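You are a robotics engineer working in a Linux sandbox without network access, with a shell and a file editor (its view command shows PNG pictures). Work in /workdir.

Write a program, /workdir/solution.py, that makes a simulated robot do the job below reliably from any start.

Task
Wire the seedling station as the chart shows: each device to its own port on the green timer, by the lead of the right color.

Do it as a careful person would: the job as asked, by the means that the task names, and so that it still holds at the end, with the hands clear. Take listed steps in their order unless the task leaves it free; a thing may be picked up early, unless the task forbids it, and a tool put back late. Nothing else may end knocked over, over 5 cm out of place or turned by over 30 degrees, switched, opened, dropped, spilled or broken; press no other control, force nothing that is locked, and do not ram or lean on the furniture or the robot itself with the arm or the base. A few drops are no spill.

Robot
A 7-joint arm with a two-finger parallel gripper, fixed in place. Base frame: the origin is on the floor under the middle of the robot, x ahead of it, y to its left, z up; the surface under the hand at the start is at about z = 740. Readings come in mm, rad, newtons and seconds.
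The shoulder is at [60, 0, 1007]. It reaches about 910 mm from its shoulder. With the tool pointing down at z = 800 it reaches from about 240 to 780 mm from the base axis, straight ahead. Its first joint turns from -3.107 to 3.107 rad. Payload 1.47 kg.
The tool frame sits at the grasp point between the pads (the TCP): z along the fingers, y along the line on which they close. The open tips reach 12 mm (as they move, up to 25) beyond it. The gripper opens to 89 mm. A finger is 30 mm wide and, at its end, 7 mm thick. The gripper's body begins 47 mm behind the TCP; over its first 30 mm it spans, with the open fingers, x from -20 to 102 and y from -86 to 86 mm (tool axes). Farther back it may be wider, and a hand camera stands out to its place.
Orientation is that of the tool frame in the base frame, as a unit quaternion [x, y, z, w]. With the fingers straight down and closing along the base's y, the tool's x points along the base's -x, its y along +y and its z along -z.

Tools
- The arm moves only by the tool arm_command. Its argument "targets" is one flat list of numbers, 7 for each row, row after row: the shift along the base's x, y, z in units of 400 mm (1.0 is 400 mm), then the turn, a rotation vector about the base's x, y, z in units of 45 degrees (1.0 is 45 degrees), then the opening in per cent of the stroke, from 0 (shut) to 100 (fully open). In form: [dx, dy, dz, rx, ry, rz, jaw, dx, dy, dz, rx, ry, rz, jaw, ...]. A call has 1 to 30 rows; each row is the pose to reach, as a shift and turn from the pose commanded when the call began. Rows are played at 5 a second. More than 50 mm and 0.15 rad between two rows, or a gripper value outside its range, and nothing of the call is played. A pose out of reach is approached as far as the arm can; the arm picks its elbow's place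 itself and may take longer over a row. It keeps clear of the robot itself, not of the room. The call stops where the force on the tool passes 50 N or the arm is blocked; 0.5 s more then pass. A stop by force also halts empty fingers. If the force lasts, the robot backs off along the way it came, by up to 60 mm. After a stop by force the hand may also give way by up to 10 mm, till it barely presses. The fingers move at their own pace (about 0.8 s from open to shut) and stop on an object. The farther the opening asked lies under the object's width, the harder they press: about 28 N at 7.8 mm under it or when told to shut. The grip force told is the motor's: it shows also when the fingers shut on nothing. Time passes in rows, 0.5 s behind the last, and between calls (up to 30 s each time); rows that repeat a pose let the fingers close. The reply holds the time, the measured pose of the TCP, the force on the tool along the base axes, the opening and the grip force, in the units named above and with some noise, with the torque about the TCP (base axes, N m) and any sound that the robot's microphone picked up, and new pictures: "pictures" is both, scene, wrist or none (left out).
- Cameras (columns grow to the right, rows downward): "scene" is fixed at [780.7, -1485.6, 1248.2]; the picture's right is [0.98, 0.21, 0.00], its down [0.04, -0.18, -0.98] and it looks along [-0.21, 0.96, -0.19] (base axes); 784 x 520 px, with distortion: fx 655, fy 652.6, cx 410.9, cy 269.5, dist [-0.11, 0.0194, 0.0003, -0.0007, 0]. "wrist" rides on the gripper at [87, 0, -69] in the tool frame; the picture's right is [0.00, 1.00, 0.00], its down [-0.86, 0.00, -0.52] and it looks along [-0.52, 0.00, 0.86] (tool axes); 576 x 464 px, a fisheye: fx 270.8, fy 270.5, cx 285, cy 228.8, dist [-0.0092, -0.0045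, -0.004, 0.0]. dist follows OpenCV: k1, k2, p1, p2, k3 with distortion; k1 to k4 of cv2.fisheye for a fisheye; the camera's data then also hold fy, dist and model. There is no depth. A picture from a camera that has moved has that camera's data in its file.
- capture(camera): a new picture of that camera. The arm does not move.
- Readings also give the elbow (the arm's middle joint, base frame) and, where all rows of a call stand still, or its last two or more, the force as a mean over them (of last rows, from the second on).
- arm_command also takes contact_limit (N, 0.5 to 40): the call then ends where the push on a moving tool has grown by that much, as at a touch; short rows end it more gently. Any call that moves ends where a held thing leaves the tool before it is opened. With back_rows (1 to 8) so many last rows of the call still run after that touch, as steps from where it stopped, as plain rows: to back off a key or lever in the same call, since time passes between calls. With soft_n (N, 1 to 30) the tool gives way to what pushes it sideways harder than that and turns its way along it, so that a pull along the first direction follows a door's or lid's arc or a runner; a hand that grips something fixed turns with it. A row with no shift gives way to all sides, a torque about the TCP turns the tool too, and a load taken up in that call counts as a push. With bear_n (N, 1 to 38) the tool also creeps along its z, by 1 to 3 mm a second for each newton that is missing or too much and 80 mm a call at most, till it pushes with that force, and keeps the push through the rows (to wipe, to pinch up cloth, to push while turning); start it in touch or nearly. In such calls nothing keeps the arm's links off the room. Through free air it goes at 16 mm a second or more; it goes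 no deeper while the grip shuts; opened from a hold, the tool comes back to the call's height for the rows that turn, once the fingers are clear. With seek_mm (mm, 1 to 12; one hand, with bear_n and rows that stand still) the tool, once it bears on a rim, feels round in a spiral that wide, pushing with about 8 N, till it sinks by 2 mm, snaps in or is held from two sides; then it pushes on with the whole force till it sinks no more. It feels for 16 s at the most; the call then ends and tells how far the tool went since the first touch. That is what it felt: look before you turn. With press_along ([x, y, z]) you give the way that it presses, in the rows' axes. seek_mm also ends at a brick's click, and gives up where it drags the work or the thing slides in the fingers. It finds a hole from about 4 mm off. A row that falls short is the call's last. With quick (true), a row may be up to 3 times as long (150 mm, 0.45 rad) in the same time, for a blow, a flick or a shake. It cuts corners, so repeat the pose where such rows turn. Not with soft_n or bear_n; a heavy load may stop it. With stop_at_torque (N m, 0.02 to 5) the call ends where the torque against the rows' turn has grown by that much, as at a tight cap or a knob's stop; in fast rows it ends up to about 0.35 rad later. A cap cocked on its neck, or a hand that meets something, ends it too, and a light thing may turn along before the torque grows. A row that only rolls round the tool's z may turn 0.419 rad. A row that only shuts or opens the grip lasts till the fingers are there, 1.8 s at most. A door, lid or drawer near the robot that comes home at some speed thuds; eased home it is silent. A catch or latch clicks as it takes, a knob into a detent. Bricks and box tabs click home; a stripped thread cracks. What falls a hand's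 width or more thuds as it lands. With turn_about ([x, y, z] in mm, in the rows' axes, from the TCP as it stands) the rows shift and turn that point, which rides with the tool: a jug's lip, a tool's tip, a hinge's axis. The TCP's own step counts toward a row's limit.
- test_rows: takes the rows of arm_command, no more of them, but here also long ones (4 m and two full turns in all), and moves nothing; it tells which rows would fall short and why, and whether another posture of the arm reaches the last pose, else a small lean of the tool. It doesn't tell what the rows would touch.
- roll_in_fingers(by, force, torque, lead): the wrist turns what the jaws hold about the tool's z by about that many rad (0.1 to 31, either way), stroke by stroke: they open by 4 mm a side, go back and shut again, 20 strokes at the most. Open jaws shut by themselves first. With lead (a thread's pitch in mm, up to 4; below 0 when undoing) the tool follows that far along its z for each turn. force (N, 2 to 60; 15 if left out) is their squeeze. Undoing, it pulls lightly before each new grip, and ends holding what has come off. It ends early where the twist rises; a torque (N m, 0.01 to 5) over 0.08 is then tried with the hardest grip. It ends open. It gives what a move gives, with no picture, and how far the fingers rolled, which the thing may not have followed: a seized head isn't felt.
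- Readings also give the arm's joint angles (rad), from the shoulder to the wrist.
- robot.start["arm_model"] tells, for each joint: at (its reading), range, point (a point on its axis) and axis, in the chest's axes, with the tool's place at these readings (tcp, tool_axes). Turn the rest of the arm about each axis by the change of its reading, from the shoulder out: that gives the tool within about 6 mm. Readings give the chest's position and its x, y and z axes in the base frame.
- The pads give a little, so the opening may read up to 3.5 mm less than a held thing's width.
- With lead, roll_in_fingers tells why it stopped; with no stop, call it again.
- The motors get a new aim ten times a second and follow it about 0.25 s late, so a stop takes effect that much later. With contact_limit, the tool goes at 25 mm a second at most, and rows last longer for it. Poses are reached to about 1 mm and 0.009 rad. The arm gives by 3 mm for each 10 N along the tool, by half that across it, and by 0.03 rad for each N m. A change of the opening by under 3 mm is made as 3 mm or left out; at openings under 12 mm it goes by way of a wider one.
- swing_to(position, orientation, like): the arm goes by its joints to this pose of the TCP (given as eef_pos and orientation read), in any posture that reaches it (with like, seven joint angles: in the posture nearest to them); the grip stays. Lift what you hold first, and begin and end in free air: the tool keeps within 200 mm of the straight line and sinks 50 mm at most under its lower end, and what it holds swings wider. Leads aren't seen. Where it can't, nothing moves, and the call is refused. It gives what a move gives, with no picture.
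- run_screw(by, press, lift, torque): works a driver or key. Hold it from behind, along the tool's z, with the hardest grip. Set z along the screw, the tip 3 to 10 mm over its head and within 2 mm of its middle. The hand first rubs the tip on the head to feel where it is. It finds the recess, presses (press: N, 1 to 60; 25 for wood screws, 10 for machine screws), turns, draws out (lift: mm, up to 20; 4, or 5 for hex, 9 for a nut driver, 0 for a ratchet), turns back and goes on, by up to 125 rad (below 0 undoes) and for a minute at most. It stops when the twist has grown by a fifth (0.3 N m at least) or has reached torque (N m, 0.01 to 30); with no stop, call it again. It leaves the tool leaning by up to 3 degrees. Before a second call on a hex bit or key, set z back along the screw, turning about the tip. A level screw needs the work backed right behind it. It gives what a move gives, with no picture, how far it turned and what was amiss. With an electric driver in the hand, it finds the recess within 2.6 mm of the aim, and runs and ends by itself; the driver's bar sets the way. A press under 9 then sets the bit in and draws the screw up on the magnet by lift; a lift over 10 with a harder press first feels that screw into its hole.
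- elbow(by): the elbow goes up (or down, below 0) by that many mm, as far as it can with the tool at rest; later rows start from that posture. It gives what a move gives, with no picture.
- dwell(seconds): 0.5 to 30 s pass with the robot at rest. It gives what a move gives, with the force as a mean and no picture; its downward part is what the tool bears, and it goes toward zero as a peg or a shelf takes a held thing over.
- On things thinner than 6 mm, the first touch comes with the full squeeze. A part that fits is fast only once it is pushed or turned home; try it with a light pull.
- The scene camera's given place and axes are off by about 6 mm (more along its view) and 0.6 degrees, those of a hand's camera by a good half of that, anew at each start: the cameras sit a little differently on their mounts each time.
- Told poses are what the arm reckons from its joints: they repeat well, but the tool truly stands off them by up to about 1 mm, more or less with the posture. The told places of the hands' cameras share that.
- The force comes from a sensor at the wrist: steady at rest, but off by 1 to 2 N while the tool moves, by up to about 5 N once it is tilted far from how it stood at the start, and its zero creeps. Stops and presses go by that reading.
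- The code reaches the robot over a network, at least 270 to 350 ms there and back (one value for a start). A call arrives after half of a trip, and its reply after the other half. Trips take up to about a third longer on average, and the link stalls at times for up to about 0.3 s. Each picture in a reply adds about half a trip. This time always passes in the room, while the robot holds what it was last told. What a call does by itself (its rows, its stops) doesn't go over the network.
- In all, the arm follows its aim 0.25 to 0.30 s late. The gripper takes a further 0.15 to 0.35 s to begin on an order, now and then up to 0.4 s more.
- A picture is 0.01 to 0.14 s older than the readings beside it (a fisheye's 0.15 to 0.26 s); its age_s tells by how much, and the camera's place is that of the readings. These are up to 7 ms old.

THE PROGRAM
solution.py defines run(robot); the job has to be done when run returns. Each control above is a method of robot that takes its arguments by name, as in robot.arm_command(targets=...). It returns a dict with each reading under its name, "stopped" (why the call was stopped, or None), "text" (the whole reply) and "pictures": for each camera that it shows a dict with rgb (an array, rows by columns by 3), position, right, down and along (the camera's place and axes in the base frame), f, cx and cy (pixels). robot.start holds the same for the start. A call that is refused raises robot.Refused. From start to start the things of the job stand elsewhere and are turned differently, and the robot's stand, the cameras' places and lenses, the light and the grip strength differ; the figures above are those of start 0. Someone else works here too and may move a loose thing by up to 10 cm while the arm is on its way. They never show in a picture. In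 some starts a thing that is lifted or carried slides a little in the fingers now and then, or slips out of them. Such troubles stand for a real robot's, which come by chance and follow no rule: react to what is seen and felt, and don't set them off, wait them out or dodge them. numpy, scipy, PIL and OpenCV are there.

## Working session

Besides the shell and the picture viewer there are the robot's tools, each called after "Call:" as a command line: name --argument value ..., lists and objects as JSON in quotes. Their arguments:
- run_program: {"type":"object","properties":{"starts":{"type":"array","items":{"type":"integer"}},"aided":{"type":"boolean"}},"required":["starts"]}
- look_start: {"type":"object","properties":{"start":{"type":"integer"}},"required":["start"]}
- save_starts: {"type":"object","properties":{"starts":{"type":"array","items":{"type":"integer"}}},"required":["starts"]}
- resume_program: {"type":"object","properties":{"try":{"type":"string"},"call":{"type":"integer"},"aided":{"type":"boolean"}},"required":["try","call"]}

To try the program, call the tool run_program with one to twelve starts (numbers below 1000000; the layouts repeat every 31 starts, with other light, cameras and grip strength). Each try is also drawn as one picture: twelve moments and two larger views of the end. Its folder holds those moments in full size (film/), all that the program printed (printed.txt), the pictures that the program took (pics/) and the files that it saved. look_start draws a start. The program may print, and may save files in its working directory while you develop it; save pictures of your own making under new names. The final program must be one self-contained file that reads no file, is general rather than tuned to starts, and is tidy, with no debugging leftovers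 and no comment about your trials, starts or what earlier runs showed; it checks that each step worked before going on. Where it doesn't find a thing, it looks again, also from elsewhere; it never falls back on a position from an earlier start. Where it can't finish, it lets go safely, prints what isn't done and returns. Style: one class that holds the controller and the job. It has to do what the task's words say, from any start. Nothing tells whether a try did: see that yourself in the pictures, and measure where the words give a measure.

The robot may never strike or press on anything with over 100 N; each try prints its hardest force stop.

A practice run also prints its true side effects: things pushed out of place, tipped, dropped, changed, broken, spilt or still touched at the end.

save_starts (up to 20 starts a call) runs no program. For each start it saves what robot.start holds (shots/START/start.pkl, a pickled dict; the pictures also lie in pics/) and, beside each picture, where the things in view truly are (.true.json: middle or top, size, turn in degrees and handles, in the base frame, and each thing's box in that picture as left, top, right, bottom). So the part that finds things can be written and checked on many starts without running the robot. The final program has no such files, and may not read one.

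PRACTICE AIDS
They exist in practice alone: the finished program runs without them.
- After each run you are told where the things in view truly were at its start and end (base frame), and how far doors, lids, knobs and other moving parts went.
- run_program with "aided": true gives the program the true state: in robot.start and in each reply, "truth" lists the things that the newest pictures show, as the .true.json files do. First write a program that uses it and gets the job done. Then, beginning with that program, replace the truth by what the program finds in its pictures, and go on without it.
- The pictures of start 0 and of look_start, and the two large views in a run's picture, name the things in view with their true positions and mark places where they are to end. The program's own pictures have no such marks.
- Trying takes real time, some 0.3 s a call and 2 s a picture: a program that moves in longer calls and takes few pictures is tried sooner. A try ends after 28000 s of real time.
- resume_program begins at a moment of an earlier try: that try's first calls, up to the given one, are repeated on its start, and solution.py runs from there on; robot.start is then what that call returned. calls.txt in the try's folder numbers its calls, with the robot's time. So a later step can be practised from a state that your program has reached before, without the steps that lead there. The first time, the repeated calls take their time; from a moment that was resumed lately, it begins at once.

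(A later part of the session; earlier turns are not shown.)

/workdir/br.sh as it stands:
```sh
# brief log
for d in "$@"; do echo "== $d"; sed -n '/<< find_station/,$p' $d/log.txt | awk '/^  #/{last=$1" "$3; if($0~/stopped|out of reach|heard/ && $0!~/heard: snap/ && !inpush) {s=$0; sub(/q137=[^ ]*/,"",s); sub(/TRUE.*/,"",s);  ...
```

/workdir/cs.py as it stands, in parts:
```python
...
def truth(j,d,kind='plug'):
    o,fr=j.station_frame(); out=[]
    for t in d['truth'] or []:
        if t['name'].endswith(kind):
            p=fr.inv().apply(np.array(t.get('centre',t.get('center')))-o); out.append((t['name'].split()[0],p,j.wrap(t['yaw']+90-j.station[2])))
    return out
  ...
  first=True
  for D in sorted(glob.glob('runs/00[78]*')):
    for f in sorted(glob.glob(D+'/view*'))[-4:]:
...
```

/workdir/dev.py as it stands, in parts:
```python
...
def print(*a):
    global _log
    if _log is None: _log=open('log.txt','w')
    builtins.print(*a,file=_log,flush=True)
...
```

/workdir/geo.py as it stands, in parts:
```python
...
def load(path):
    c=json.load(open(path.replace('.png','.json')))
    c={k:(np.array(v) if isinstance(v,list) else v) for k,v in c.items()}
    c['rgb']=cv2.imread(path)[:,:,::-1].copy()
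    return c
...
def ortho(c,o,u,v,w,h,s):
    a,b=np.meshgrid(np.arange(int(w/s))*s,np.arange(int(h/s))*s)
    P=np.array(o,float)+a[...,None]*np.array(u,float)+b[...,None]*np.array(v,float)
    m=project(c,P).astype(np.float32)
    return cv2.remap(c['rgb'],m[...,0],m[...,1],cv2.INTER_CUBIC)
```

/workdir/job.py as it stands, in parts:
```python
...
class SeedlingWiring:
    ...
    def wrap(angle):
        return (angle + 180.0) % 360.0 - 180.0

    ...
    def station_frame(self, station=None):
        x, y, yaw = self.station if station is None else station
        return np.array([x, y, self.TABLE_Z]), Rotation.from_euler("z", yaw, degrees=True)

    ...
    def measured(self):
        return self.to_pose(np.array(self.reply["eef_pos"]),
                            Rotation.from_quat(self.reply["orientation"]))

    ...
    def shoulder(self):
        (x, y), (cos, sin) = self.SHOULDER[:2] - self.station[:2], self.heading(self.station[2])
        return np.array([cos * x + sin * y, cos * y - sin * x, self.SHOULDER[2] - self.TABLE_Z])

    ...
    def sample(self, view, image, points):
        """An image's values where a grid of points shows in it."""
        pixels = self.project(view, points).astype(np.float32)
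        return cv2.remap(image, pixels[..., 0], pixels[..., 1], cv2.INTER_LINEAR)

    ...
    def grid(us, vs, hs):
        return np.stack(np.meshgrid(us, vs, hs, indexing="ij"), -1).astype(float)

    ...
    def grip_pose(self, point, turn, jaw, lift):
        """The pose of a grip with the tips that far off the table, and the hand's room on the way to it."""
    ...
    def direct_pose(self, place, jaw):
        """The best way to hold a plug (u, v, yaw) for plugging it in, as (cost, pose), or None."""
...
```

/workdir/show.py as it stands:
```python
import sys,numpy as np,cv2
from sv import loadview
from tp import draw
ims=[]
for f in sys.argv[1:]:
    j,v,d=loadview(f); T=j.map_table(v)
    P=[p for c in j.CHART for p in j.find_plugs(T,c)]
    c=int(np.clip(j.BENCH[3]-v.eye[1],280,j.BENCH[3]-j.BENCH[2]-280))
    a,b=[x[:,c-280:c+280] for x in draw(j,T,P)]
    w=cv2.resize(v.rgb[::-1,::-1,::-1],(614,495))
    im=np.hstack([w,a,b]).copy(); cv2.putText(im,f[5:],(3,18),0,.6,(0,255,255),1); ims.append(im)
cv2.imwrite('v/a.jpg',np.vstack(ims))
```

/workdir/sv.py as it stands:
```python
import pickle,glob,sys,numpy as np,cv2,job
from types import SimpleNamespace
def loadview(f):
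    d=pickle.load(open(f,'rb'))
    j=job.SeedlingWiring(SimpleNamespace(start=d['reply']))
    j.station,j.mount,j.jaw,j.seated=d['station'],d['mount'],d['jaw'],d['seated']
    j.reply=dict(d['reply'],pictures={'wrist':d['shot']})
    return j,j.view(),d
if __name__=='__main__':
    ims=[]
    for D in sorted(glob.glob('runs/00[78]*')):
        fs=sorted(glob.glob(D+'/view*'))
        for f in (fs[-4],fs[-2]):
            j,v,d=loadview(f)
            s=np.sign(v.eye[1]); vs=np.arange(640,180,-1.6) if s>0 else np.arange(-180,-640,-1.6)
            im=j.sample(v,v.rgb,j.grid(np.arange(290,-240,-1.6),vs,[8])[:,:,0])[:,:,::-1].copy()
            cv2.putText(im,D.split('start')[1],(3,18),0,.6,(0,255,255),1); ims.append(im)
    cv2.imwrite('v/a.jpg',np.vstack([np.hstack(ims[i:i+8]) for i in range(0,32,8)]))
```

```bash
cd /workdir && cat > br.py <<'E'
import sys,re
for d in sys.argv[1:]:
    print('==',d); L=open(d+'/log.txt').read().split('\n'); last='';g='';ng=0;ctx=[];on=False;line=''
    for l in L:
        if l.startswith('<< find_station'): on=True; continue
        if not on: continue
        if l.startswith('  #'):
            last=l.split()[0]
            m=re.search(r'at=(\[.*?\]) F=(\[.*?\]) w=(\S+)',l)
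            short=lambda: re.sub(r'\.\d+','',f'{m[1]} F{m[2]}').replace(' ','')+' w'+m[3] if m else ''
            if 'elbo' in l[:14]: continue
            top=ctx[-1] if ctx else ''
            if 'changed by as much' in l and top in('take','set_down','push_home'): continue
            if 'stopped' in l or 'out of reach' in l or ('heard' in l and 'heard: snap' not in l):
                txt=re.sub(r'.*q137=\S+','',l); txt=re.sub(r'TRUE.*','',txt)
                txt=txt.replace('the force on the tool changed by as much as was asked','touch').split('; the commanded')[0]
                line+=f' [{last} {top} {short()} {txt.strip()[:90]}]'
        elif l.startswith('GRIP'):
            ng+=1; g=re.sub(r"\.\d+(?=[,\]])",'',l.split('->')[1].split('cpu')[0]).replace("'",'').replace(', ',',').replace('cost ','c').replace(',plug,[','p[')
        elif l.startswith('DRAG'): line+=' '+re.sub(r'\.\d+','',l.split('cpu')[0]).replace(', ',',')
        elif l.startswith('>>'):
            n=l.split()[1]
            if not ctx and n=='take':
                print(line); line=f'{last} x{ng}{g}'; ng=0
            ctx.append(n)
        elif l.startswith('<<'):
            n=ctx.pop(); r=' '.join(l.split()[2:])
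            if n!='set_down' and not(n in('take','push_home','draw_out') and r=='True'): line+=f' {n}={r}'
        elif l.strip(): line+='\n'+l[:300]
    print(line, f'(+{ng} looks, {last})')
E
python br.py runs/011_start19 runs/011_start0 | cut -c1-420
```

```text
== runs/011_start19

#9 x2 (red,cord,[-69,-363,4,335,0,0],22,c8.47p[195,-298,-19],m 0.00 s 0.00)  DRAG [195,-299,-19] 316 [-175,-425,30,-24,0,0] 
#20 x2 (red,cord,[-15,-324,7,47,10,0],22,c6.01p[49,-317,337],m 0.81 s 0.28)  DRAG [50,-318,338] 74 [-125,-300,29,48,10,0] 
#31 x2 (red,direct,[-61,-289,8,331,10,0],32,c1.02p[-55,-292,331],m 0.82 s 0.24)  plug_in=True
#51 x2 (red,cord,[-41,-320,4,354,0,0],22,c4.91p[25,-357,323],m 0.79 s 0.27)  DRAG [25,-357,323] 78 [-150,-225,30,-6,-0,0] 
#62 x2 (red,direct,[-87,-257,8,320,10,0],32,c0.87p[-82,-261,320],m 0.81 s 0.23)  [#86 push_home [-28,237,37,-0,9,0]F[-37,0,4] w16.0 stops so far: 1 | stopped in row 3: the arm was blocked] push_home=False DRAG [-62,238,360] 0 [-50,175,37,360,10,0]  plug_in=False
#108 x9 (redp[-91,167,5,259,0,0],28,c5.79p[-91,167,259],m 0.79 s 0.27)  DRAG [-92,167,259] 0 [-125,100,30,259,-0,0] 
#118 x2 (red,cord,[-109,92,4,286,0,0],22,c4.46p[-143,127,256],m 0.80 s 0.34)  DRAG [-144,127,256] 65 [-150,0,30,286,0,0] 
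#135 x8 (red,cord,[-175,14,4,315,0,0],22,c4.39p[-207,58,127],m 0.00 s 0.00)  DRAG [-208,58,128] 72 [-125,-225,30,315,0,0] 
#152 x8 (red,cord,[-168,-222,4,-146,0,0],22,c4.22p[-214,-245,-153],m 0.00 s 0.00)  DRAG [-215,-246,-153] 70 [-125,0,30,213,0,0] 
#170 x9 (red,cord,[-168,-1,4,-171,0,0],22,c4.33p[-216,-19,-160],m 0.00 s 0.00)  DRAG [-216,-19,-160] 69 [-125,-225,30,188,0,0] 
#189 x8 (red,cord,[-167,-168,4,-173,0,0],22,c4.37p[-215,-187,-159],m 0.00 s 0.00)  DRAG [-216,-187,-159] 70 [-125,50,30,186,-0,0] 
#206 x8 (red,cord,[-166,-38,4,327,0,0],22,c5.00p[-212,-2,143],m 0.00 s 0.00)  DRAG [-213,-3,144] 77 [-125,-225,30,327,0,0]  [#211 draw_out [-133,-160,29,-31,0,0]F[1,2,-0] w2.7 stops so far: 1 | stopped in row 13: touch] draw_out=False
#223 x8 (red,cord,[-167,-127,4,169,0,0],22,c4.48p[-215,-105,156],m 0.00 s 0.00)  DRAG [-215,-106,157] 70 [-125,75,30,169,-0,0]  [#228 draw_out [-130,33,30,169,-0,0]F[2,-4,-0] w2.7 stops so far: 1 | stopped in row 15: touch] draw_out=False
#243 x10 (red,cord,[-167,14,4,324,0,0],22,c4.67p[-212,46,144],m 0.00 s 0.00)  DRAG [-213,46,145] 73 [-125,-200,30,324,0,0] 
#255 x3 (red,cord,[-55,-174,4,343,0,0],22,c8.59p[14,-294,129],m 0.64 s 0.03)  take=False
#264 x2 (red,direct,[-154,-364,8,159,10,0],32,c0.93p[-160,-362,159],m 0.80 s 0.16)  plug_in=True
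#287 x2 (yellow,direct,[-32,299,8,322,10,0],32,c1.32p[-28,295,322],m 0.78 s 0.18)  plug_in=True
#307 x2 (yellow,direct,[-52,310,8,30,10,0],32,c1.37p[-47,313,30],m 0.83 s 0.24)  plug_in=True
#329 x2 (white,direct,[65,380,8,344,10,0],32,c14.69p[71,379,344],m 0.86 s 0.26)  plug_in=True
#351 x2 (white,direct,[69,415,8,32,10,0],32,c0.79p[74,418,32],m 0.83 s 0.22)  plug_in=True
#374 x2 (blue,cord,[-121,-432,4,348,0,0],22,c11.21p[-53,-455,1],m 0.71 s 0.21)  DRAG [-53,-455,1] 73 [-125,-325,30,-11,0,0] 
#385 x2 (blue,direct,[-65,-334,8,351,10,0],32,c0.78p[-59,-335,351],m 0.85 s 0.24)  plug_in=True
#407 x2 (blue,direct,[-109,-375,8,297,10,0],32,c0.66p[-106,-381,297],m 0.83 s 0.23)  plug_in=True
{'timer HEAT': 'red', 'heat mat': 'red', 'grow lamp': 'yellow', 'timer LAMP': 'yellow', 'timer FAN': 'white', 'fan': 'white', 'soil probe': 'blue', 'timer PROBE': 'blue'} (+0 looks, #434)
== runs/011_start0

#8 x2 (blue,direct,[63,-461,8,29,10,0],32,c0.68p[68,-458,29],m 0.84 s 0.23)  plug_in=True
#30 x2 (blue,direct,[-62,-401,8,312,10,0],32,c0.70p[-58,-405,312],m 0.84 s 0.24)  plug_in=True
#52 x2 (red,cord,[-41,-309,4,166,0,0],22,c6.17p[100,-312,4],m 0.84 s 0.32)  DRAG [100,-313,4] 142 [-125,-500,30,166,0,0] 
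#63 x2 (red,cord,[-57,-465,4,-149,0,0],22,c4.26p[-6,-425,43],m 0.71 s 0.14)  DRAG [-7,-426,44] 65 [-125,-400,30,210,0,0] 
#75 x2 (red,direct,[7,-441,8,23,10,0],32,c0.68p[12,-438,23],m 0.84 s 0.24)  plug_in=True
#101 x2 (red,direct,[-95,-338,8,308,10,0],32,c0.71p[-91,-342,308],m 0.83 s 0.24)  plug_in=True
#126 x2 (yellow,cord,[-13,338,4,340,0,0],22,c5.42p[93,287,330],m 0.80 s 0.12)  DRAG [93,288,330] 118 [-175,325,30,339,0,0] 
#140 x2 (yellow,direct,[-12,345,8,348,10,0],32,c0.98p[-6,344,348],m 0.83 s 0.29)  plug_in=True
#163 x2 (yellow,cord,[-93,222,4,47,0,0],22,c4.68p[-51,275,53],m 0.83 s 0.21)  DRAG [-52,275,54] 67 [-175,100,30,47,0,0] 
#177 x3 (yellow,cord,[-189,44,4,96,0,0],22,c5.42p[-108,149,221],m 0.82 s 0.12)  DRAG [-108,150,222] 136 [-100,-50,30,95,0,0]  [#182 draw_out [-109,-32,31,96,0,-0]F[1,3,0] w3.2 stopped in row 12: touch] draw_out=False
#198 x9 (yellow,cord,[-73,-15,7,300,10,0],22,c8.45p[-122,99,105],m 0.83 s 0.30)  DRAG [-123,100,105] 127 [-100,300,29,299,10,0]  [#203 draw_out [-98,290,28,-60,10,0]F[0,-1,-0] w3.2 stopped in row 24: touch] draw_out=False
#216 x7 (yellow,cord,[-105,237,4,314,0,0],22,c5.80p[-76,328,45],m 0.58 s 0.30)  DRAG [-77,329,46] 121 [-150,75,30,314,-0,0]  [#221 draw_out [-131,126,31,-44,0,0]F[3,2,-1] w2.9 stopped in row 11: touch] draw_out=False
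#227 x2 (yellow,cord,[-139,154,4,314,0,0],22,c5.23p[-102,249,50],m 0.84 s 0.32)  DRAG [-103,250,51] 120 [-125,75,30,314,0,0]  [#232 draw_out [-128,115,31,-45,-0,0]F[4,3,-1] w2.5 stopped in row 6: touch] draw_out=False
#238 x2 (yellow,cord,[-127,126,4,314,0,0],22,c5.63p[-101,227,51],m 0.83 s 0.31)  take=False
#252 x7 (yellow,cord,[-182,127,4,32,0,0],22,c5.76p[-99,230,43],m 0.84 s 0.30)  DRAG [-100,230,44] 133 [-150,50,30,31,-0,0] 
#282 x14 (yellow,cord,[-141,98,4,75,0,0],22,c9.41p[-96,181,60],m 0.85 s 0.37)  take=False
#304 x13 (yellow,cord,[-166,108,4,11,0,0],22,c9.44p[-96,183,60],m 0.84 s 0.38)  take=False
#326 x13 (yellow,cord,[-154,70,4,52,0,0],22,c9.33p[-96,184,60],m 0.84 s 0.38)  take=False
#349 x13 (yellow,cord,[-191,83,4,102,0,0],22,c9.72p[-96,184,59],m 0.84 s 0.19)  take=False
#373 x14 (yellow,cord,[-99,115,4,21,0,0],22,c9.25p[-96,184,60],m 0.83 s 0.23)  take=False
#399 x16 (yellow,cord,[-180,109,4,39,0,0],22,c11.16p[-95,189,58],m 0.84 s 0.32)  take=False
#419 x12 (yellow,cord,[-157,73,4,46,0,0],22,c12.01p[-95,189,58],m 0.84 s 0.16)  take=False
#439 x12 (yellow,cord,[-188,83,4,111,0,0],22,c12.56p[-96,188,57],m 0.83 s 0.18)  take=False
#514 x49 (yellow,cord,[-181,109,4,39,0,0],22,c12.61p[-95,189,58],m 0.85 s 0.26)  take=False
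{'soil probe': 'blue', 'timer PROBE': 'blue', 'timer HEAT': 'red', 'heat mat': 'red', 'grow lamp': 'yellow'} (+52 looks, #598)
```

```bash
cd /workdir && ls runs/011_start10/view_04* runs/011_start21/view_12[89]* runs/011_start0/view_{16,28}*; python show.py runs/011_start10/view_045.pkl runs/011_start0/view_282.pkl runs/011_start21/view_129.pkl
```

```text
runs/011_start0/view_161.pkl
runs/011_start0/view_163.pkl
runs/011_start0/view_280.pkl
runs/011_start0/view_281.pkl
runs/011_start0/view_282.pkl
runs/011_start0/view_287.pkl
runs/011_start0/view_288.pkl
runs/011_start0/view_289.pkl
runs/011_start10/view_042.pkl
runs/011_start10/view_043.pkl
runs/011_start10/view_045.pkl
runs/011_start10/view_046.pkl
runs/011_start10/view_048.pkl
runs/011_start10/view_049.pkl
runs/011_start21/view_128.pkl
runs/011_start21/view_129.pkl
```

View /workdir/v/a.jpg

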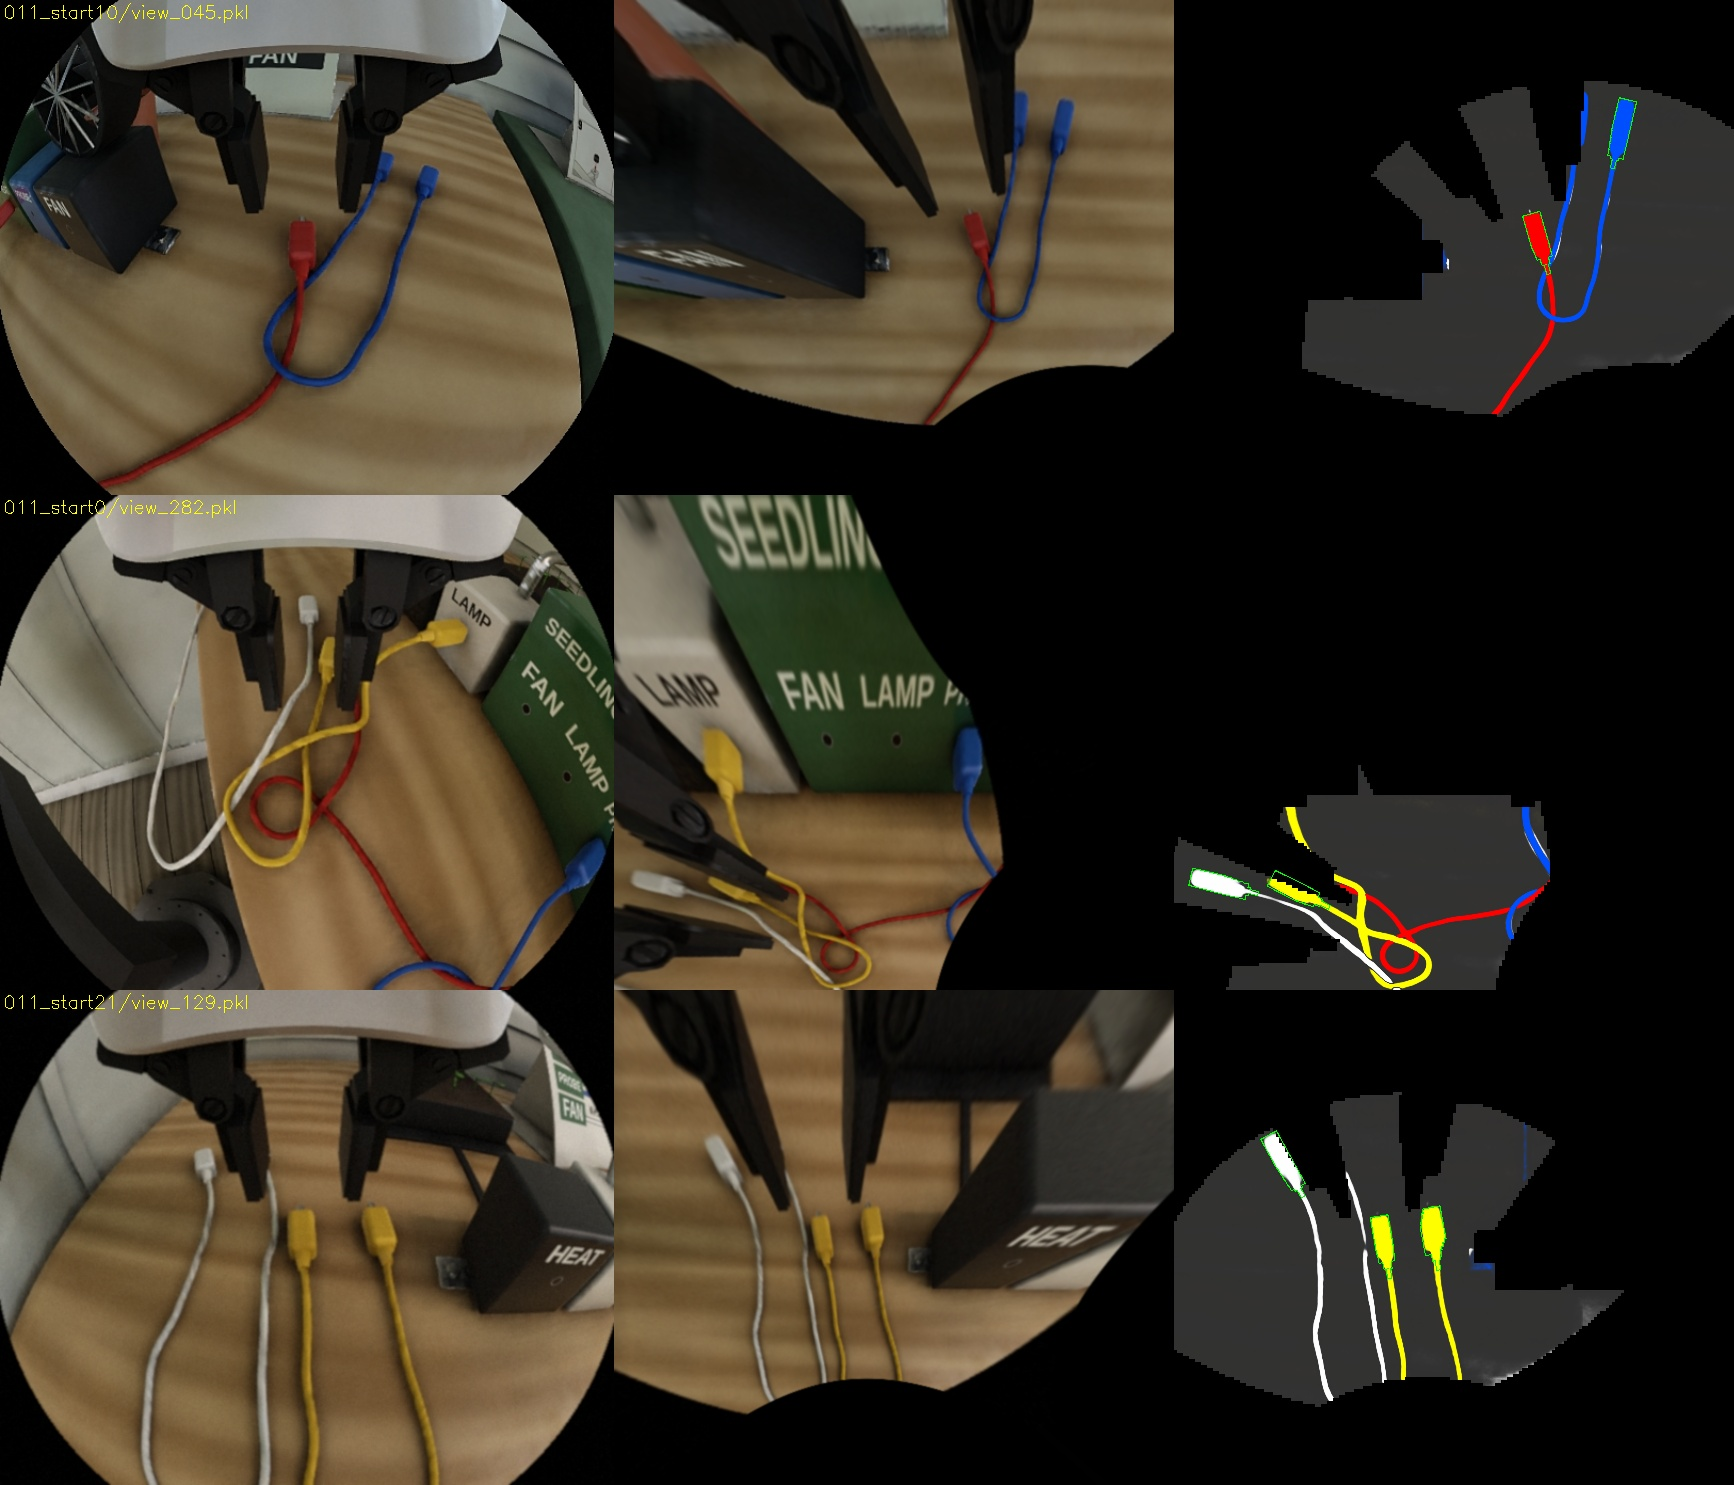

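```bash
cd /workdir && sed -n '/#62 /,/#92 /p' runs/011_start19/log.txt | sed 's/q137=[^ ]*//; s/stops so far: [0-9]* | //; s/; the commanded.*//' | cut -c1-170 | sed 's/ [ybw]\[.*//' ; python br.py runs/011_start2 runs/011_start4 | cut -c1-330; ls runs/011_start19/view_0[67]*
```

```text
  #62 arm_ t=166.9 at=[-95.6, -251.5, 67.5, -40.6, 9.9, -0.1] F=[0.4, 0.2, -0.6] w=31.6  PIC TRUE r[-16,-78,40]/0/90 r[-83,-262,8]/-41/90
GRIP ['red'] -> ('red', 'direct', [-87.4, -257.4, 8.2, 320.3, 10.0, 0.0], 32.0, 'cost 0.87', 'plug', [-82.8, -261.2, 320.3], 'm 0.81 s 0.23') cpu 0.0
>> take
  #63 arm_ t=168.9 at=[-90.6, -254.8, 33.7, -39.6, 9.9, -0.2] F=[-0.1, 0.2, 0.2] w=31.6   
  #64 arm_ t=171.4 at=[-87.6, -257.3, 7.7, -39.5, 10.4, 0.3] F=[0.1, 0.4, 0.2] w=31.6   
  #65 arm_ t=173.5 at=[-87.6, -257.2, 8.1, -39.5, 10.2, 0.4] F=[0.0, 0.4, 0.2] w=16.0   
<< take True
>> plug_in
  #66 arm_ t=187.9 at=[-119.8, -23.3, 109.8, 144.6, 10.2, -0.2] F=[0.1, -0.1, -0.2] w=16.0   
  #67 arm_ t=200.9 at=[-79.5, 235.7, 108.7, 0.0, 10.2, 0.0] F=[0.1, 0.1, 0.1] w=16.0   
  #68 arm_ t=205.4 at=[-47.2, 236.8, 40.9, 0.0, 10.2, 0.0] F=[-0.3, -0.0, 0.1] w=16.0   
  #69 arm_ t=207.1 at=[-47.2, 237.5, 40.5, 0.0, 10.2, 0.0] F=[-0.2, 0.3, 0.0] w=16.0  PIC TRUE r[-16,-78,40]/0/90 r[-39,237,39]/0/101
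>> push_home
  #70 arm_ t=209.9 at=[-31.7, 237.6, 37.6, 0.1, 10.0, 0.1] F=[-0.7, 2.3, -2.2] w=16.0   stopped in row 9: the force on the tool changed by as much as was asked
  #71 arm_ t=211.2 at=[-32.3, 237.3, 37.5, 0.4, 9.9, 0.2] F=[-0.6, 3.4, -3.5] w=16.0   
  #72 arm_ t=212.7 at=[-31.5, 237.7, 37.2, 0.1, 10.2, -0.3] F=[-3.8, 2.3, -3.0] w=16.0   
  #73 arm_ t=214.1 at=[-30.4, 237.6, 37.1, -0.3, 10.2, -0.1] F=[-6.9, 1.4, -1.3] w=16.0   
  #74 arm_ t=215.6 at=[-30.2, 237.6, 37.3, -0.3, 10.1, -0.2] F=[-12.7, -0.2, 1.4] w=16.0   
  #75 arm_ t=217.1 at=[-30.0, 237.6, 37.5, -0.2, 9.8, -0.2] F=[-16.7, -0.7, 2.0] w=16.0   
  #76 arm_ t=218.6 at=[-30.1, 237.5, 37.3, 0.4, 9.8, 0.1] F=[-21.0, -1.6, 2.6] w=16.0   
  #77 arm_ t=220.1 at=[-30.0, 237.7, 37.3, 0.1, 9.8, 0.0] F=[-25.1, -0.6, 2.8] w=16.0   
  #78 arm_ t=221.6 at=[-29.3, 237.8, 37.7, -0.1, 9.6, -0.1] F=[-27.3, -0.5, 1.5] w=16.0   
  #79 arm_ t=223.1 at=[-29.2, 237.6, 37.8, 0.2, 9.5, -0.1] F=[-31.8, -1.2, 2.2] w=16.0   
  #80 arm_ t=224.5 at=[-29.0, 237.7, 37.5, 0.0, 10.1, 0.2] F=[-34.6, -0.4, 1.8] w=16.0   
  #81 arm_ t=226.0 at=[-28.9, 237.7, 37.6, 0.1, 9.9, -0.0] F=[-36.9, -0.8, 3.3] w=16.0   
  #82 arm_ t=227.5 at=[-28.6, 237.6, 37.5, 0.2, 10.1, -0.1] F=[-37.3, -0.1, 3.4] w=16.0   
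  #83 arm_ t=229.0 at=[-28.6, 237.7, 37.7, 0.2, 9.9, -0.1] F=[-37.4, 0.1, 4.1] w=16.0   
  #84 arm_ t=230.5 at=[-28.4, 237.5, 37.7, 0.1, 9.8, -0.1] F=[-37.3, 0.3, 4.0] w=16.0   
  #85 arm_ t=232.0 at=[-28.2, 237.5, 37.6, -0.0, 9.8, -0.2] F=[-37.4, 0.7, 3.9] w=16.0   
  #86 arm_ t=233.9 at=[-28.1, 237.6, 37.7, -0.0, 9.6, 0.1] F=[-37.6, 0.6, 4.0] w=16.0   stopped in row 3: the arm was blocked
  #87 arm_ t=235.4 at=[-28.1, 237.5, 37.4, -0.2, 10.1, -0.2] F=[-1.7, 0.6, 1.4] w=16.0   stops so far: 1
<< push_home False
  #88 arm_ t=237.7 at=[-62.3, 237.7, 37.0, 0.0, 10.3, -0.1] F=[0.2, 0.2, 0.0] w=16.0   stops so far: 1
>> draw_out
DRAG [-62.0, 238.0, 360.0] 0 [-50.0, 175.0, 37.0, 360.0, 10.3, 0.0] cpu 0.0
  #89 arm_ t=241.2 at=[-50.6, 174.8, 36.4, -0.1, 10.2, -0.1] F=[-0.1, 0.1, 0.1] w=16.0   stops so far: 1
>> set_down
  #90 arm_ t=243.3 at=[-50.0, 174.4, 15.0, -0.1, 10.3, -0.1] F=[0.1, -0.8, 1.6] w=16.0   stopped in row 4: the force on the tool changed by as much as was asked
  #91 arm_ t=244.9 at=[-50.3, 175.1, 14.8, 0.0, 10.3, -0.1] F=[-0.1, -0.2, 0.5] w=29.9   stops so far: 1
  #92 arm_ t=246.4 at=[-61.1, 175.3, 73.7, 0.0, 10.3, -0.1] F=[-0.1, 0.2, 0.5] w=29.9   stops so far: 1
== runs/011_start2

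#8 x2 (yellowp[110,285,5,188,0,0],28,c5.76p[110,285,8],m 0.77 s 0.39)  DRAG [110,285,8] 0 [125,450,30,188,-0,0] 
#19 x2 (white,direct,[182,386,8,-1,10,0],32,c1.11p[188,386,-1],m 0.85 s 0.22)  plug_in=True
#40 x2 (white,direct,[112,344,8,23,10,0],32,c1.56p[117,346,23],m 0.84 s 0.25)  plug_in=True
#64 x2 (red,cord,[4,-365,4,34,0,0],22,c6.37p[123,-275,339],m 0.81 s 0.29)  DRAG [123,-276,340] 165 [25,-500,30,34,-0,0] 
#77 x3 (red,direct,[101,-372,8,10,10,0],32,c8.10p[107,-371,10],m 0.80 s 0.22)  plug_in=True
#99 x2 (red,cord,[-27,-295,7,346,10,0],22,c7.11p[56,-330,287],m 0.80 s 0.39)  DRAG [56,-330,288] 110 [-175,-275,29,-13,10,0] 
#111 x2 (red,direct,[-84,-290,8,269,10,0],32,c1.19p[-84,-296,269],m 0.78 s 0.21)  plug_in=True
#135 x3 (yellow,cord,[-111,-13,4,261,0,0],22,c5.70p[-81,125,69],m 0.68 s 0.18)  DRAG [-82,125,69] 144 [-175,-225,30,261,-0,0] 
#148 x2 (blue,direct,[91,-460,8,348,10,0],32,c0.65p[97,-461,348],m 0.85 s 0.24)  plug_in=True
#173 x2 (bluep[-28,-312,5,464,0,0],28,c6.06p[-28,-312,284],m 0.83 s 0.40)  DRAG [-28,-313,285] 0 [-75,-350,30,104,0,0] 
#184 x2 (blue,direct,[-71,-294,8,254,10,0],32,c1.25p[-73,-300,254],m 0.81 s 0.25)  plug_in=True
#206 x2 (yellow,direct,[-153,-87,8,104,10,0],32,c0.94p[-155,-81,104],m 0.82 s 0.23)  plug_in=True
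#227 x2 (yellow,cord,[-110,-13,4,133,0,0],22,c5.83p[-34,-83,334],m 0.69 s 0.21)  DRAG [-34,-84,334] 124 [-150,50,30,133,-0,0] 
#251 x9 (yellow,cord,[-133,13,4,121,0,0],22,c5.36p[-69,-65,327],m 0.58 s 0.18)  DRAG [-69,-66,328] 105 [-100,125,30,121,-0,0] 
#264 x2 (yellow,cord,[-137,97,4,304,0,0],22,c5.45p[-78,-7,305],m 0.65 s 0.18)  DRAG [-78,-7,305] 130 [-125,150,30,304,0,0] 
#276 x2 (yellow,cord,[-88,125,4,278,0,0],22,c5.18p[-81,24,158],m 0.65 s 0.09)  DRAG [-81,25,159] 104 [-125,150,30,278,-0,0]  [#281 draw_out [-110,139,30,-81,-0,-0]F[2,-4,0] w2.8 stopped in row 6: touch] draw_out=False
#301 x8 (yellow,cord,[-111,145,4,299,0,0],22,c5.49p[-85,24,324],m 0.58 s 0.08)  DRAG [-85,25,325] 128 [-125,175,30,299,0,0]  [#306 draw_out [-114,155,29,-60,0,0]F[2,-5,0] w2.8 stopped in row 5: touch] draw_out=False
#312 x2 (yellow,cord,[-142,98,4,313,0,0],22,c4.93p[-82,25,325],m 0.59 s 0.18)  take=False
#318 x2 (yellow,cord,[-139,166,4,356,0,0],22,c6.36p[-83,27,325],m 0.59 s 0.18)  DRAG [-83,27,325] 194 [-100,25,30,351,-0,0] 
#347 x10 (yellow,cord,[-125,15,4,344,0,0],22,c5.05p[-49,9,17],m 0.74 s 0.10)  take=False [#353  [-128,0,70,-8,0,0]F[-0,-1,0] w22.0 PIC out of reach, approached as far as the arm can: row 9 (row 9: the arm would meet the r]
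#373 x13 (yellow,cord,[-125,55,4,15,0,0],22,c5.88p[-48,16,-0],m 0.79 s 0.25)  DRAG [-48,16,-0] 124 [-75,150,30,15,0,0]  [#378 draw_out [-91,118,29,15,-0,-0]F[0,-6,0] w6.0 stopped in row 9: touch] draw_out=False [#382  [-87,115,114,21,-3,-0]F[0,-15,-6] w28.0 stops so far: 1, the hardest at 74 N | stopped in row 5: the force on th
#386 x3 (yellow,cord,[-141,-3,4,16,0,0],22,c5.07p[-49,23,23],m 0.76 s 0.06)  take=False [#390  [-104,73,138,26,-0,-0]F[-0,-0,-0] w21.5 stops so far: 2, the hardest at 74 N | stopped in row 4: the held thing left the tool]
#392 x2 (yellow,cord,[-169,38,7,60,-10,0],22,c7.35p[-52,34,63],m 0.73 s 0.13)  take=False
#402 x5 (yellow,cord,[-165,-12,7,323,-10,0],22,c6.23p[-53,36,44],m 0.79 s 0.14)  DRAG [-53,37,44] 131 [-150,-100,29,323,-10,0] 
#431 x8 (yellow,cord,[-166,-58,4,272,0,0],22,c4.86p[-189,-77,171],m 0.00 s 0.00)  DRAG [-189,-77,172] 53 [-125,175,30,272,-0,0] 
#455 x8 (yellow,cord,[-111,97,4,266,0,0],22,c5.76p[-166,153,157],m 0.00 s 0.00)  take=False
#475 x8 (yellow,cord,[-136,152,4,40,0,0],22,c4.29p[-181,136,164],m 0.00 s 0.00)  DRAG [-182,136,165] 67 [-125,-125,30,40,0,0] 
{'timer FAN': 'white', 'fan': 'white', 'timer HEAT': 'red', 'heat mat': 'red', 'soil probe': 'blue', 'timer PROBE': 'blue', 'timer LAMP': 'yellow'} (+36 looks, #556)
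== runs/011_start4

#8 x2 (red,cord,[-56,-313,4,11,0,0],22,c6.44p[124,-286,11],m 0.79 s 0.11)  DRAG [124,-287,11] 183 [-150,-425,30,11,-0,0] 
#19 x2 (red,cord,[-56,-383,4,22,0,0],22,c4.50p[15,-345,31],m 0.81 s 0.31)  DRAG [15,-345,32] 81 [-125,-300,30,22,-0,0] 
#30 x2 (red,direct,[-57,-270,8,22,10,0],32,c0.81p[-52,-268,22],m 0.83 s 0.23)  plug_in=True
#52 x2 (red,direct,[43,-363,8,10,10,0],32,c1.40p[49,-362,10],m 0.83 s 0.24)  plug_in=True
#74 x2 (yellow,cord,[97,293,4,-175,0,0],22,c5.50p[151,303,13],m 0.82 s 0.35)  DRAG [152,303,13] 56 [0,400,30,184,-0,0] 
#86 x2 (white,direct,[-18,337,8,-1,10,0],32,c1.09p[-12,337,-1],m 0.87 s 0.22)  plug_in=True
#105 x2 (white,cord,[-141,337,4,36,0,0],22,c6.39p[-12,383,-1],m 0.83 s 0.09)  DRAG [-13,384,-2] 201 [-175,175,30,396,-0,0] 
#131 x8 (white,cord,[-169,178,4,36,0,0],22,c5.67p[-78,278,51],m 0.83 s 0.03)  take=False
#159 x13 (white,cord,[-138,208,4,228,0,0],22,c7.28p[-80,277,51],m 0.83 s 0.14)  DRAG [-81,277,51] 147 [-125,50,30,227,0,0] 
#175 x5 (white,cord,[-183,47,4,38,0,0],22,c5.37p[-95,150,55],m 0.82 s 0.20)  take=False
#186 x5 (white,cord,[-154,13,4,50,0,0],22,c6.90p[-95,151,55],m 0.83 s 0.21)  take=False
#194 x4 (white,cord,[-148,82,4,46,0,0],22,c4.89p[-95,151,55],m 0.84 s 0.24)  DRAG [-95,152,56] 87 [-150,-25,30,46,-0,0] 
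#205 x2 (white,cord,[-114,-105,4,89,0,0],22,c7.94p[-117,64,47],m 0.80 s 0.16)  DRAG [-118,64,47] 252 [-75,-150,30,89,0,0]  [#210 draw_out [-78,-140,29,89,0,-0]F[0,4,0] w6.1 stopped in row 6: touch] draw_out=False
#216 x2 (white,cord,[-156,-112,4,114,0,0],22,c7.75p[-118,69,69],m 0.84 s 0.20)  DRAG [-118,70,70] 276 [-75,-175,30,114,0,0] 
#227 x2 (white,cord,[-113,-143,4,101,0,0],22,c6.00p[-141,14,103],m 0.83 s 0.15)  DRAG [-142,15,104] 162 [-75,-175,30,101,-0,0] 
#276 x28 (white,cord,[-124,-130,4,110,0,0],22,c5.23p[-158,-16,106],m 0.83 s 0.23)  DRAG [-159,-16,106] 120 [-125,175,30,110,0,0] 
#296 x8 (white,cord,[-154,47,4,8,0,0],22,c4.63p[-216,30,-161],m 0.00 s 0.00)  DRAG [-216,31,-162] 82 [-100,175,30,368,-0,0] 
#327 x15 (white,cord,[-109,153,4,107,0,0],22,c12.68p[126,199,0],m 0.00 s 0.00)  take=False
#337 x2 (white,cord,[-139,155,4,349,0,0],22,c14.70p[168,220,0],m 0.00 s 0.00)  DRAG [168,220,0] 681 [-175,0,30,349,0,0]  [#342 draw_out [-164,26,31,-10,0,0]F[3,1,-0] w2.4 stopped in row 13: touch] draw_out=False
#358 x8 (white,cord,[-154,60,4,16,0,0],22,c18.71p[-23,-230,-104],m 0.00 s 0.00)  DRAG [-24,-231,-104] 882 [-125,200,30,376,-0,0]  [#363 draw_out [-133,138,29,16,-0,0]F[2,-2,-1] w2.7 stopped in row 9: touch] draw_out=False
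#374 x7 (white,cord,[-126,120,4,346,0,0],22,c12.57p[126,199,0],m 0.00 s 0.00)  DRAG [126,200,0] 563 [-150,0,30,346,-0,0]  [#379 draw_out [-134,58,30,-13,0,0]F[4,1,-0] w2.4 stopped in row 8: touch] draw_out=False
#396 x9 (white,cord,[-112,81,4,357,0,0],22,c17.82p[-150,-238,-90],m 0.00 s 0.00)  take=False
#419 x9 (white,cord,[-140,82,4,2,0,0],22,c17.58p[19,-216,-24],m 0.00 s 0.00)  DRAG [19,-217,-24] 866 [-100,200,30,362,-0,0]  [#424 draw_out [-115,140,28,1,-0,0]F[1,-2,-0] w2.7 stopped in row 8: touch] draw_out=False
#443 x8 (white,cord,[-153,131,4,334,0,0],22,c17.15p[14,-201,-4],m 0.00 s 0.00)  DRAG [14,-202,-5] 830 [-150,100,30,334,-0,0] 
#469 x9 (white,cord,[-154,106,4,348,0,0],22,c17.88p[21,-201,-3],m 0.00 s 0.00)  DRAG [21,-201,-3] 851 [-75,225,30,349,0,0]  [#474 draw_out [-95,183,26,-11,-0,-0]F[0,-3,-0] w2.4 stopped in row 10: touch] draw_out=False
#490 x7 (white,cord,[-167,154,4,348,0,0],22,c6.78p[-216,150,211],m 0.60 s 0.42)  DRAG [-217,151,211] 68 [-100,250,30,348,0,0]  [#495 draw_out [-99,250,29,-11,0,0]F[-0,-0,0] w2.7 heard: pop]
#501 x2 (white,cord,[-82,159,4,324,0,0],22,c5.52p[-30,146,-1],m 0.83 s 0.18)  DRAG [-30,146,-1] 56 [-175,175,30,324,-0,0] 
#513 x2 (white,direct,[-135,177,8,17,10,0],32,c3.43p[-129,178,17],m 0.81 s 0.17)  take=False
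#521 x2 (white,direct,[-136,177,8,18,10,0],32,c5.93p[-131,178,18],m 0.80 s 0.17)  take=False
#529 x2 (white,direct,[-137,177,8,17,10,0],32,c8.37p[-131,179,17],m 0.81 s 0.17)  take=False
{'timer HEAT': 'red', 'heat mat': 'red', 'timer FAN': 'white'} (+0 looks, #539)
runs/011_start19/view_061.pkl
runs/011_start19/view_062.pkl
runs/011_start19/view_069.pkl
```

```bash
cd /workdir && cat > t3.py <<'E'
import glob,pickle,numpy as np,cv2,sys
from sv import loadview
from cs import truth
rows=[]
for D in sorted(glob.glob('runs/009_*')+glob.glob('runs/011_*')):
    for f in sorted(glob.glob(D+'/view*')):
        d=pickle.load(open(f,'rb'))
        if d['jaw']==0 and d['truth']:
            j,v,d=loadview(f); o,fr=j.station_frame(); m=j.measured()
            c=[(np.linalg.norm(fr.inv().apply(np.array(t['centre'])-o)-m[:3]),t) for t in d['truth'] if t['name'].endswith('plug')]
            if not c: continue
            dist,t=min(c,key=lambda x:x[0])
            if dist>25: continue
            rows.append((f,t['name'].split()[0],(fr.inv().apply(np.array(t['centre'])-o)-m[:3]).round(1),round(j.wrap(t['yaw']+90-j.station[2]-m[3])),t.get('tilt'),m[4].round(),v))
for r in rows: print(r[0][5:],*r[1:6]) if abs(r[4]-90)>2 or abs(r[3])>2 or abs(r[2][0]-6)>2.5 else None
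print(len(rows),np.percentile([r[2] for r in rows],[5,50,95],axis=0))
sel=[r for r in rows if '011_start19' in r[0]][:6]
cv2.imwrite('v/a.jpg',np.hstack([cv2.resize(r[6].rgb[::-1,::-1,::-1][110:330,230:350],None,fx=2.5,fy=2.5,interpolation=cv2.INTER_CUBIC) for r in sel])); print([r[0] for r in sel])
E
python t3.py
```

```text
009_start1/view_085.pkl red [ 6.4  0.1 -0.7] 0 94 10.0
009_start1/view_105.pkl white [ 6.1  0.4 -0.1] 0 93 10.0
009_start1/view_138.pkl white [6.7 0.2 0.1] -179 90 10.0
009_start1/view_171.pkl yellow [ 6.8  0.2 -1.8] 0 93 10.0
011_start0/view_014.pkl blue [ 5.1  0.4 -1.8] 0 93 10.0
011_start0/view_035.pkl blue [ 5.  -0.4 -0. ] 0 87 10.0
011_start19/view_069.pkl red [ 7.9 -0.4 -1.5] 0 101 10.0
011_start19/view_270.pkl red [6.1 0.2 1.4] 93 85 10.0
011_start19/view_358.pkl white [ 3.9 -0.3 -1.5] 0 93 10.0
011_start2/view_047.pkl white [6.8 0.4 0. ] 0 93 10.0
011_start2/view_154.pkl blue [ 4.5 -0.4 -1.1] 0 87 10.0
011_start2/view_190.pkl blue [ 7.6  0.2 -0.6] 1 93 10.0
011_start21/view_046.pkl blue [ 3.4  0.4 -0.1] 0 90 10.0
49 [[ 4.   -0.56 -1.8 ]
 [ 6.    0.1  -0.5 ]
 [ 7.52  0.5   0.56]]
['runs/011_start19/view_036.pkl', 'runs/011_start19/view_069.pkl', 'runs/011_start19/view_270.pkl', 'runs/011_start19/view_292.pkl', 'runs/011_start19/view_312.pkl', 'runs/011_start19/view_335.pkl']
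```

View /workdir/v/a.jpg

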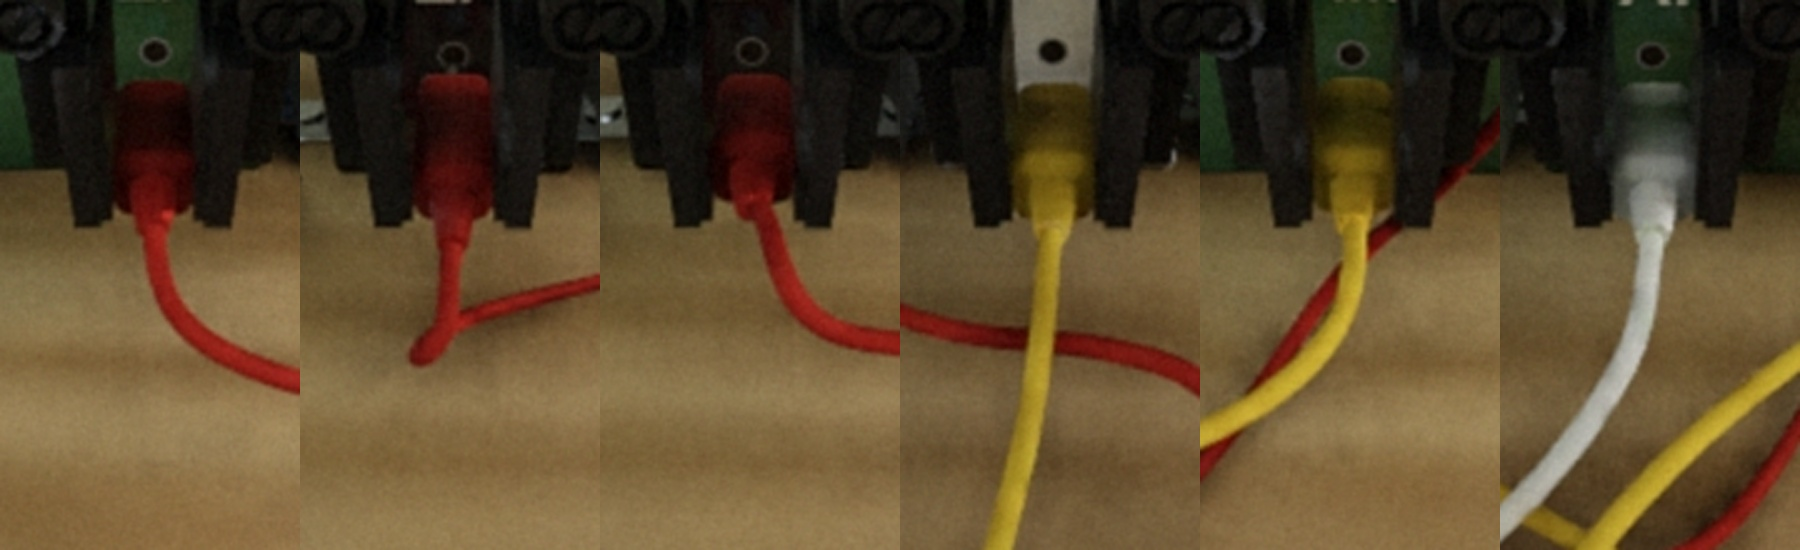

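```bash
cd /workdir && cat > t4.py <<'E'
import glob,numpy as np
from itertools import product
from sv import loadview
from cs import truth
leans=sorted((abs(t)/30+abs(r)/12,t,r) for t,r in product(range(-24,37,6),range(-24,25,6)))
for D in sorted(glob.glob('runs/00[78]*')):
    P=[]
    for f in sorted(glob.glob(D+'/view*'))[-4:]:
        j,v,d=loadview(f)
        for c,p,y in truth(j,d):
            if c in('red','yellow') and all(np.hypot(*(p-q[1])[:2])>10 for q in P): P.append((c,p,y))
    s=''
    for c,p,y in sorted(P,key=lambda x:(x[0],-abs(x[1][1]))):
        pl=np.r_[p[:2],y]
        if j.direct_pose(pl,25.): s+=f' |{c[0]} D'; continue
        opts=[]
        for skew,back in product((0,-25,25,-50,50),(0,180)):
            jaw=26+abs(skew)/2
            for cost,t,r in leans:
                pose,room=j.grip_pose(pl[:2],(y+skew+back,t,r),jaw,.8)
                if room>5 and abs(r)+abs(skew)/4<25: opts.append((cost+abs(skew)/30,skew+back,t,r,round(room))); break
        s+=f' |{c[0]} {pl.round().astype(int).tolist()} '+(str(min(opts)[1:]) if opts else 'NONE')
    print(D[14:],round(j.shoulder()[0]),s.replace(', ',','))
E
python t4.py
```

```text
0 -498  |r D |r [101,-311,3] (0,6,24,6) |y D |y [93,290,-28] (205,0,0,11)
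17 -380  |r [131,-330,-3] (0,6,6,10) |r [133,-282,-3] NONE |y D |y [152,298,19] (180,-6,0,6)
19 -598  |r [148,-283,-13] NONE |r [159,-236,-13] NONE |y D |y D
2 -379  |r [125,-277,-19] NONE |r [140,-232,-19] NONE |y D |y [115,287,11] (180,0,0,11)
1 -497  |r [165,-352,-15] NONE |r [177,-306,-15] NONE |y D |y D
10 -497  |r [195,-335,20] NONE |r [179,-290,20] NONE |y [136,338,33] (180,-12,0,15) |y [162,297,33] (-50,18,0,9)
14 -498  |r [84,-360,-26] (0,12,6,5) |r [105,-317,-26] NONE |y D |y D
16 -497  |r [115,-319,-27] (25,0,6,8) |r [136,-276,-27] NONE |y D |y [95,301,17] (180,0,0,12)
20 -380  |r [143,-296,14] (0,12,18,5) |r [132,-249,14] NONE |y D |y D
21 -497  |r D |r [131,-314,-4] (0,6,12,9) |y D |y [55,333,10] (0,-6,0,6)
22 -378  |r [126,-271,-10] NONE |r [134,-224,-10] NONE |y [121,345,26] (0,0,0,13) |y [142,302,26] (180,-6,0,10)
25 -447  |r [126,-296,-5] (0,0,18,6) |r [131,-248,-5] NONE |y D |y D
26 -448  |r [187,-371,30] NONE |r [163,-329,30] NONE |y [139,342,31] (180,-6,0,9) |y [163,301,31] (-50,6,0,12)
29 -448  |r [216,-255,4] NONE |y D |y D
4 -497  |r [131,-335,11] (0,6,6,7) |r [124,-287,11] NONE |y D |y [154,302,14] (180,-12,0,10)
5 -547  |r [144,-316,12] NONE |r [135,-268,12] NONE |y [99,322,-11] (0,6,0,6) |y [90,274,-11] (205,0,0,11)
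```

```bash
cd /workdir && cat > ortho.py <<'E'
import sys,glob,numpy as np,cv2
from sv import loadview
# ortho.py v0 v1 ncol files...
v0,v1,n=map(int,sys.argv[1:4]); ims=[]
for f in sys.argv[4:]:
    if ':' in f:
        D,k=f.split(':'); fs=sorted(glob.glob(f'runs/{D}/view*')); f=next((x for x in fs if int(x[-7:-4])>=int(k)),fs[-1])
    j,v,d=loadview(f); s=1.5
    im=j.sample(v,v.rgb,j.grid(np.arange(230,-270,-s),np.arange(v1,v0,-s),[3])[:,:,0])[:,:,::-1].copy()
    im[int((230+195)/s),::6]=(0,255,0)
    cv2.putText(im,f.split('start')[1].replace('/view_',':')[:-4],(3,18),0,.6,(0,255,255),1); ims.append(im)
ims+=[0*ims[0]]*(-len(ims)%n)
cv2.imwrite('v/a.jpg',np.vstack([np.hstack(ims[i:i+n]) for i in range(0,len(ims),n)]))
E
python ortho.py -600 -180 6 011_start21:7 011_start0:50 011_start10:7 011_start19:7 011_start4:7 011_start2:62 011_start21:18 011_start0:61 011_start10:18 011_start19:18 011_start4:18 011_start2:74
```

```text
(no output)
```

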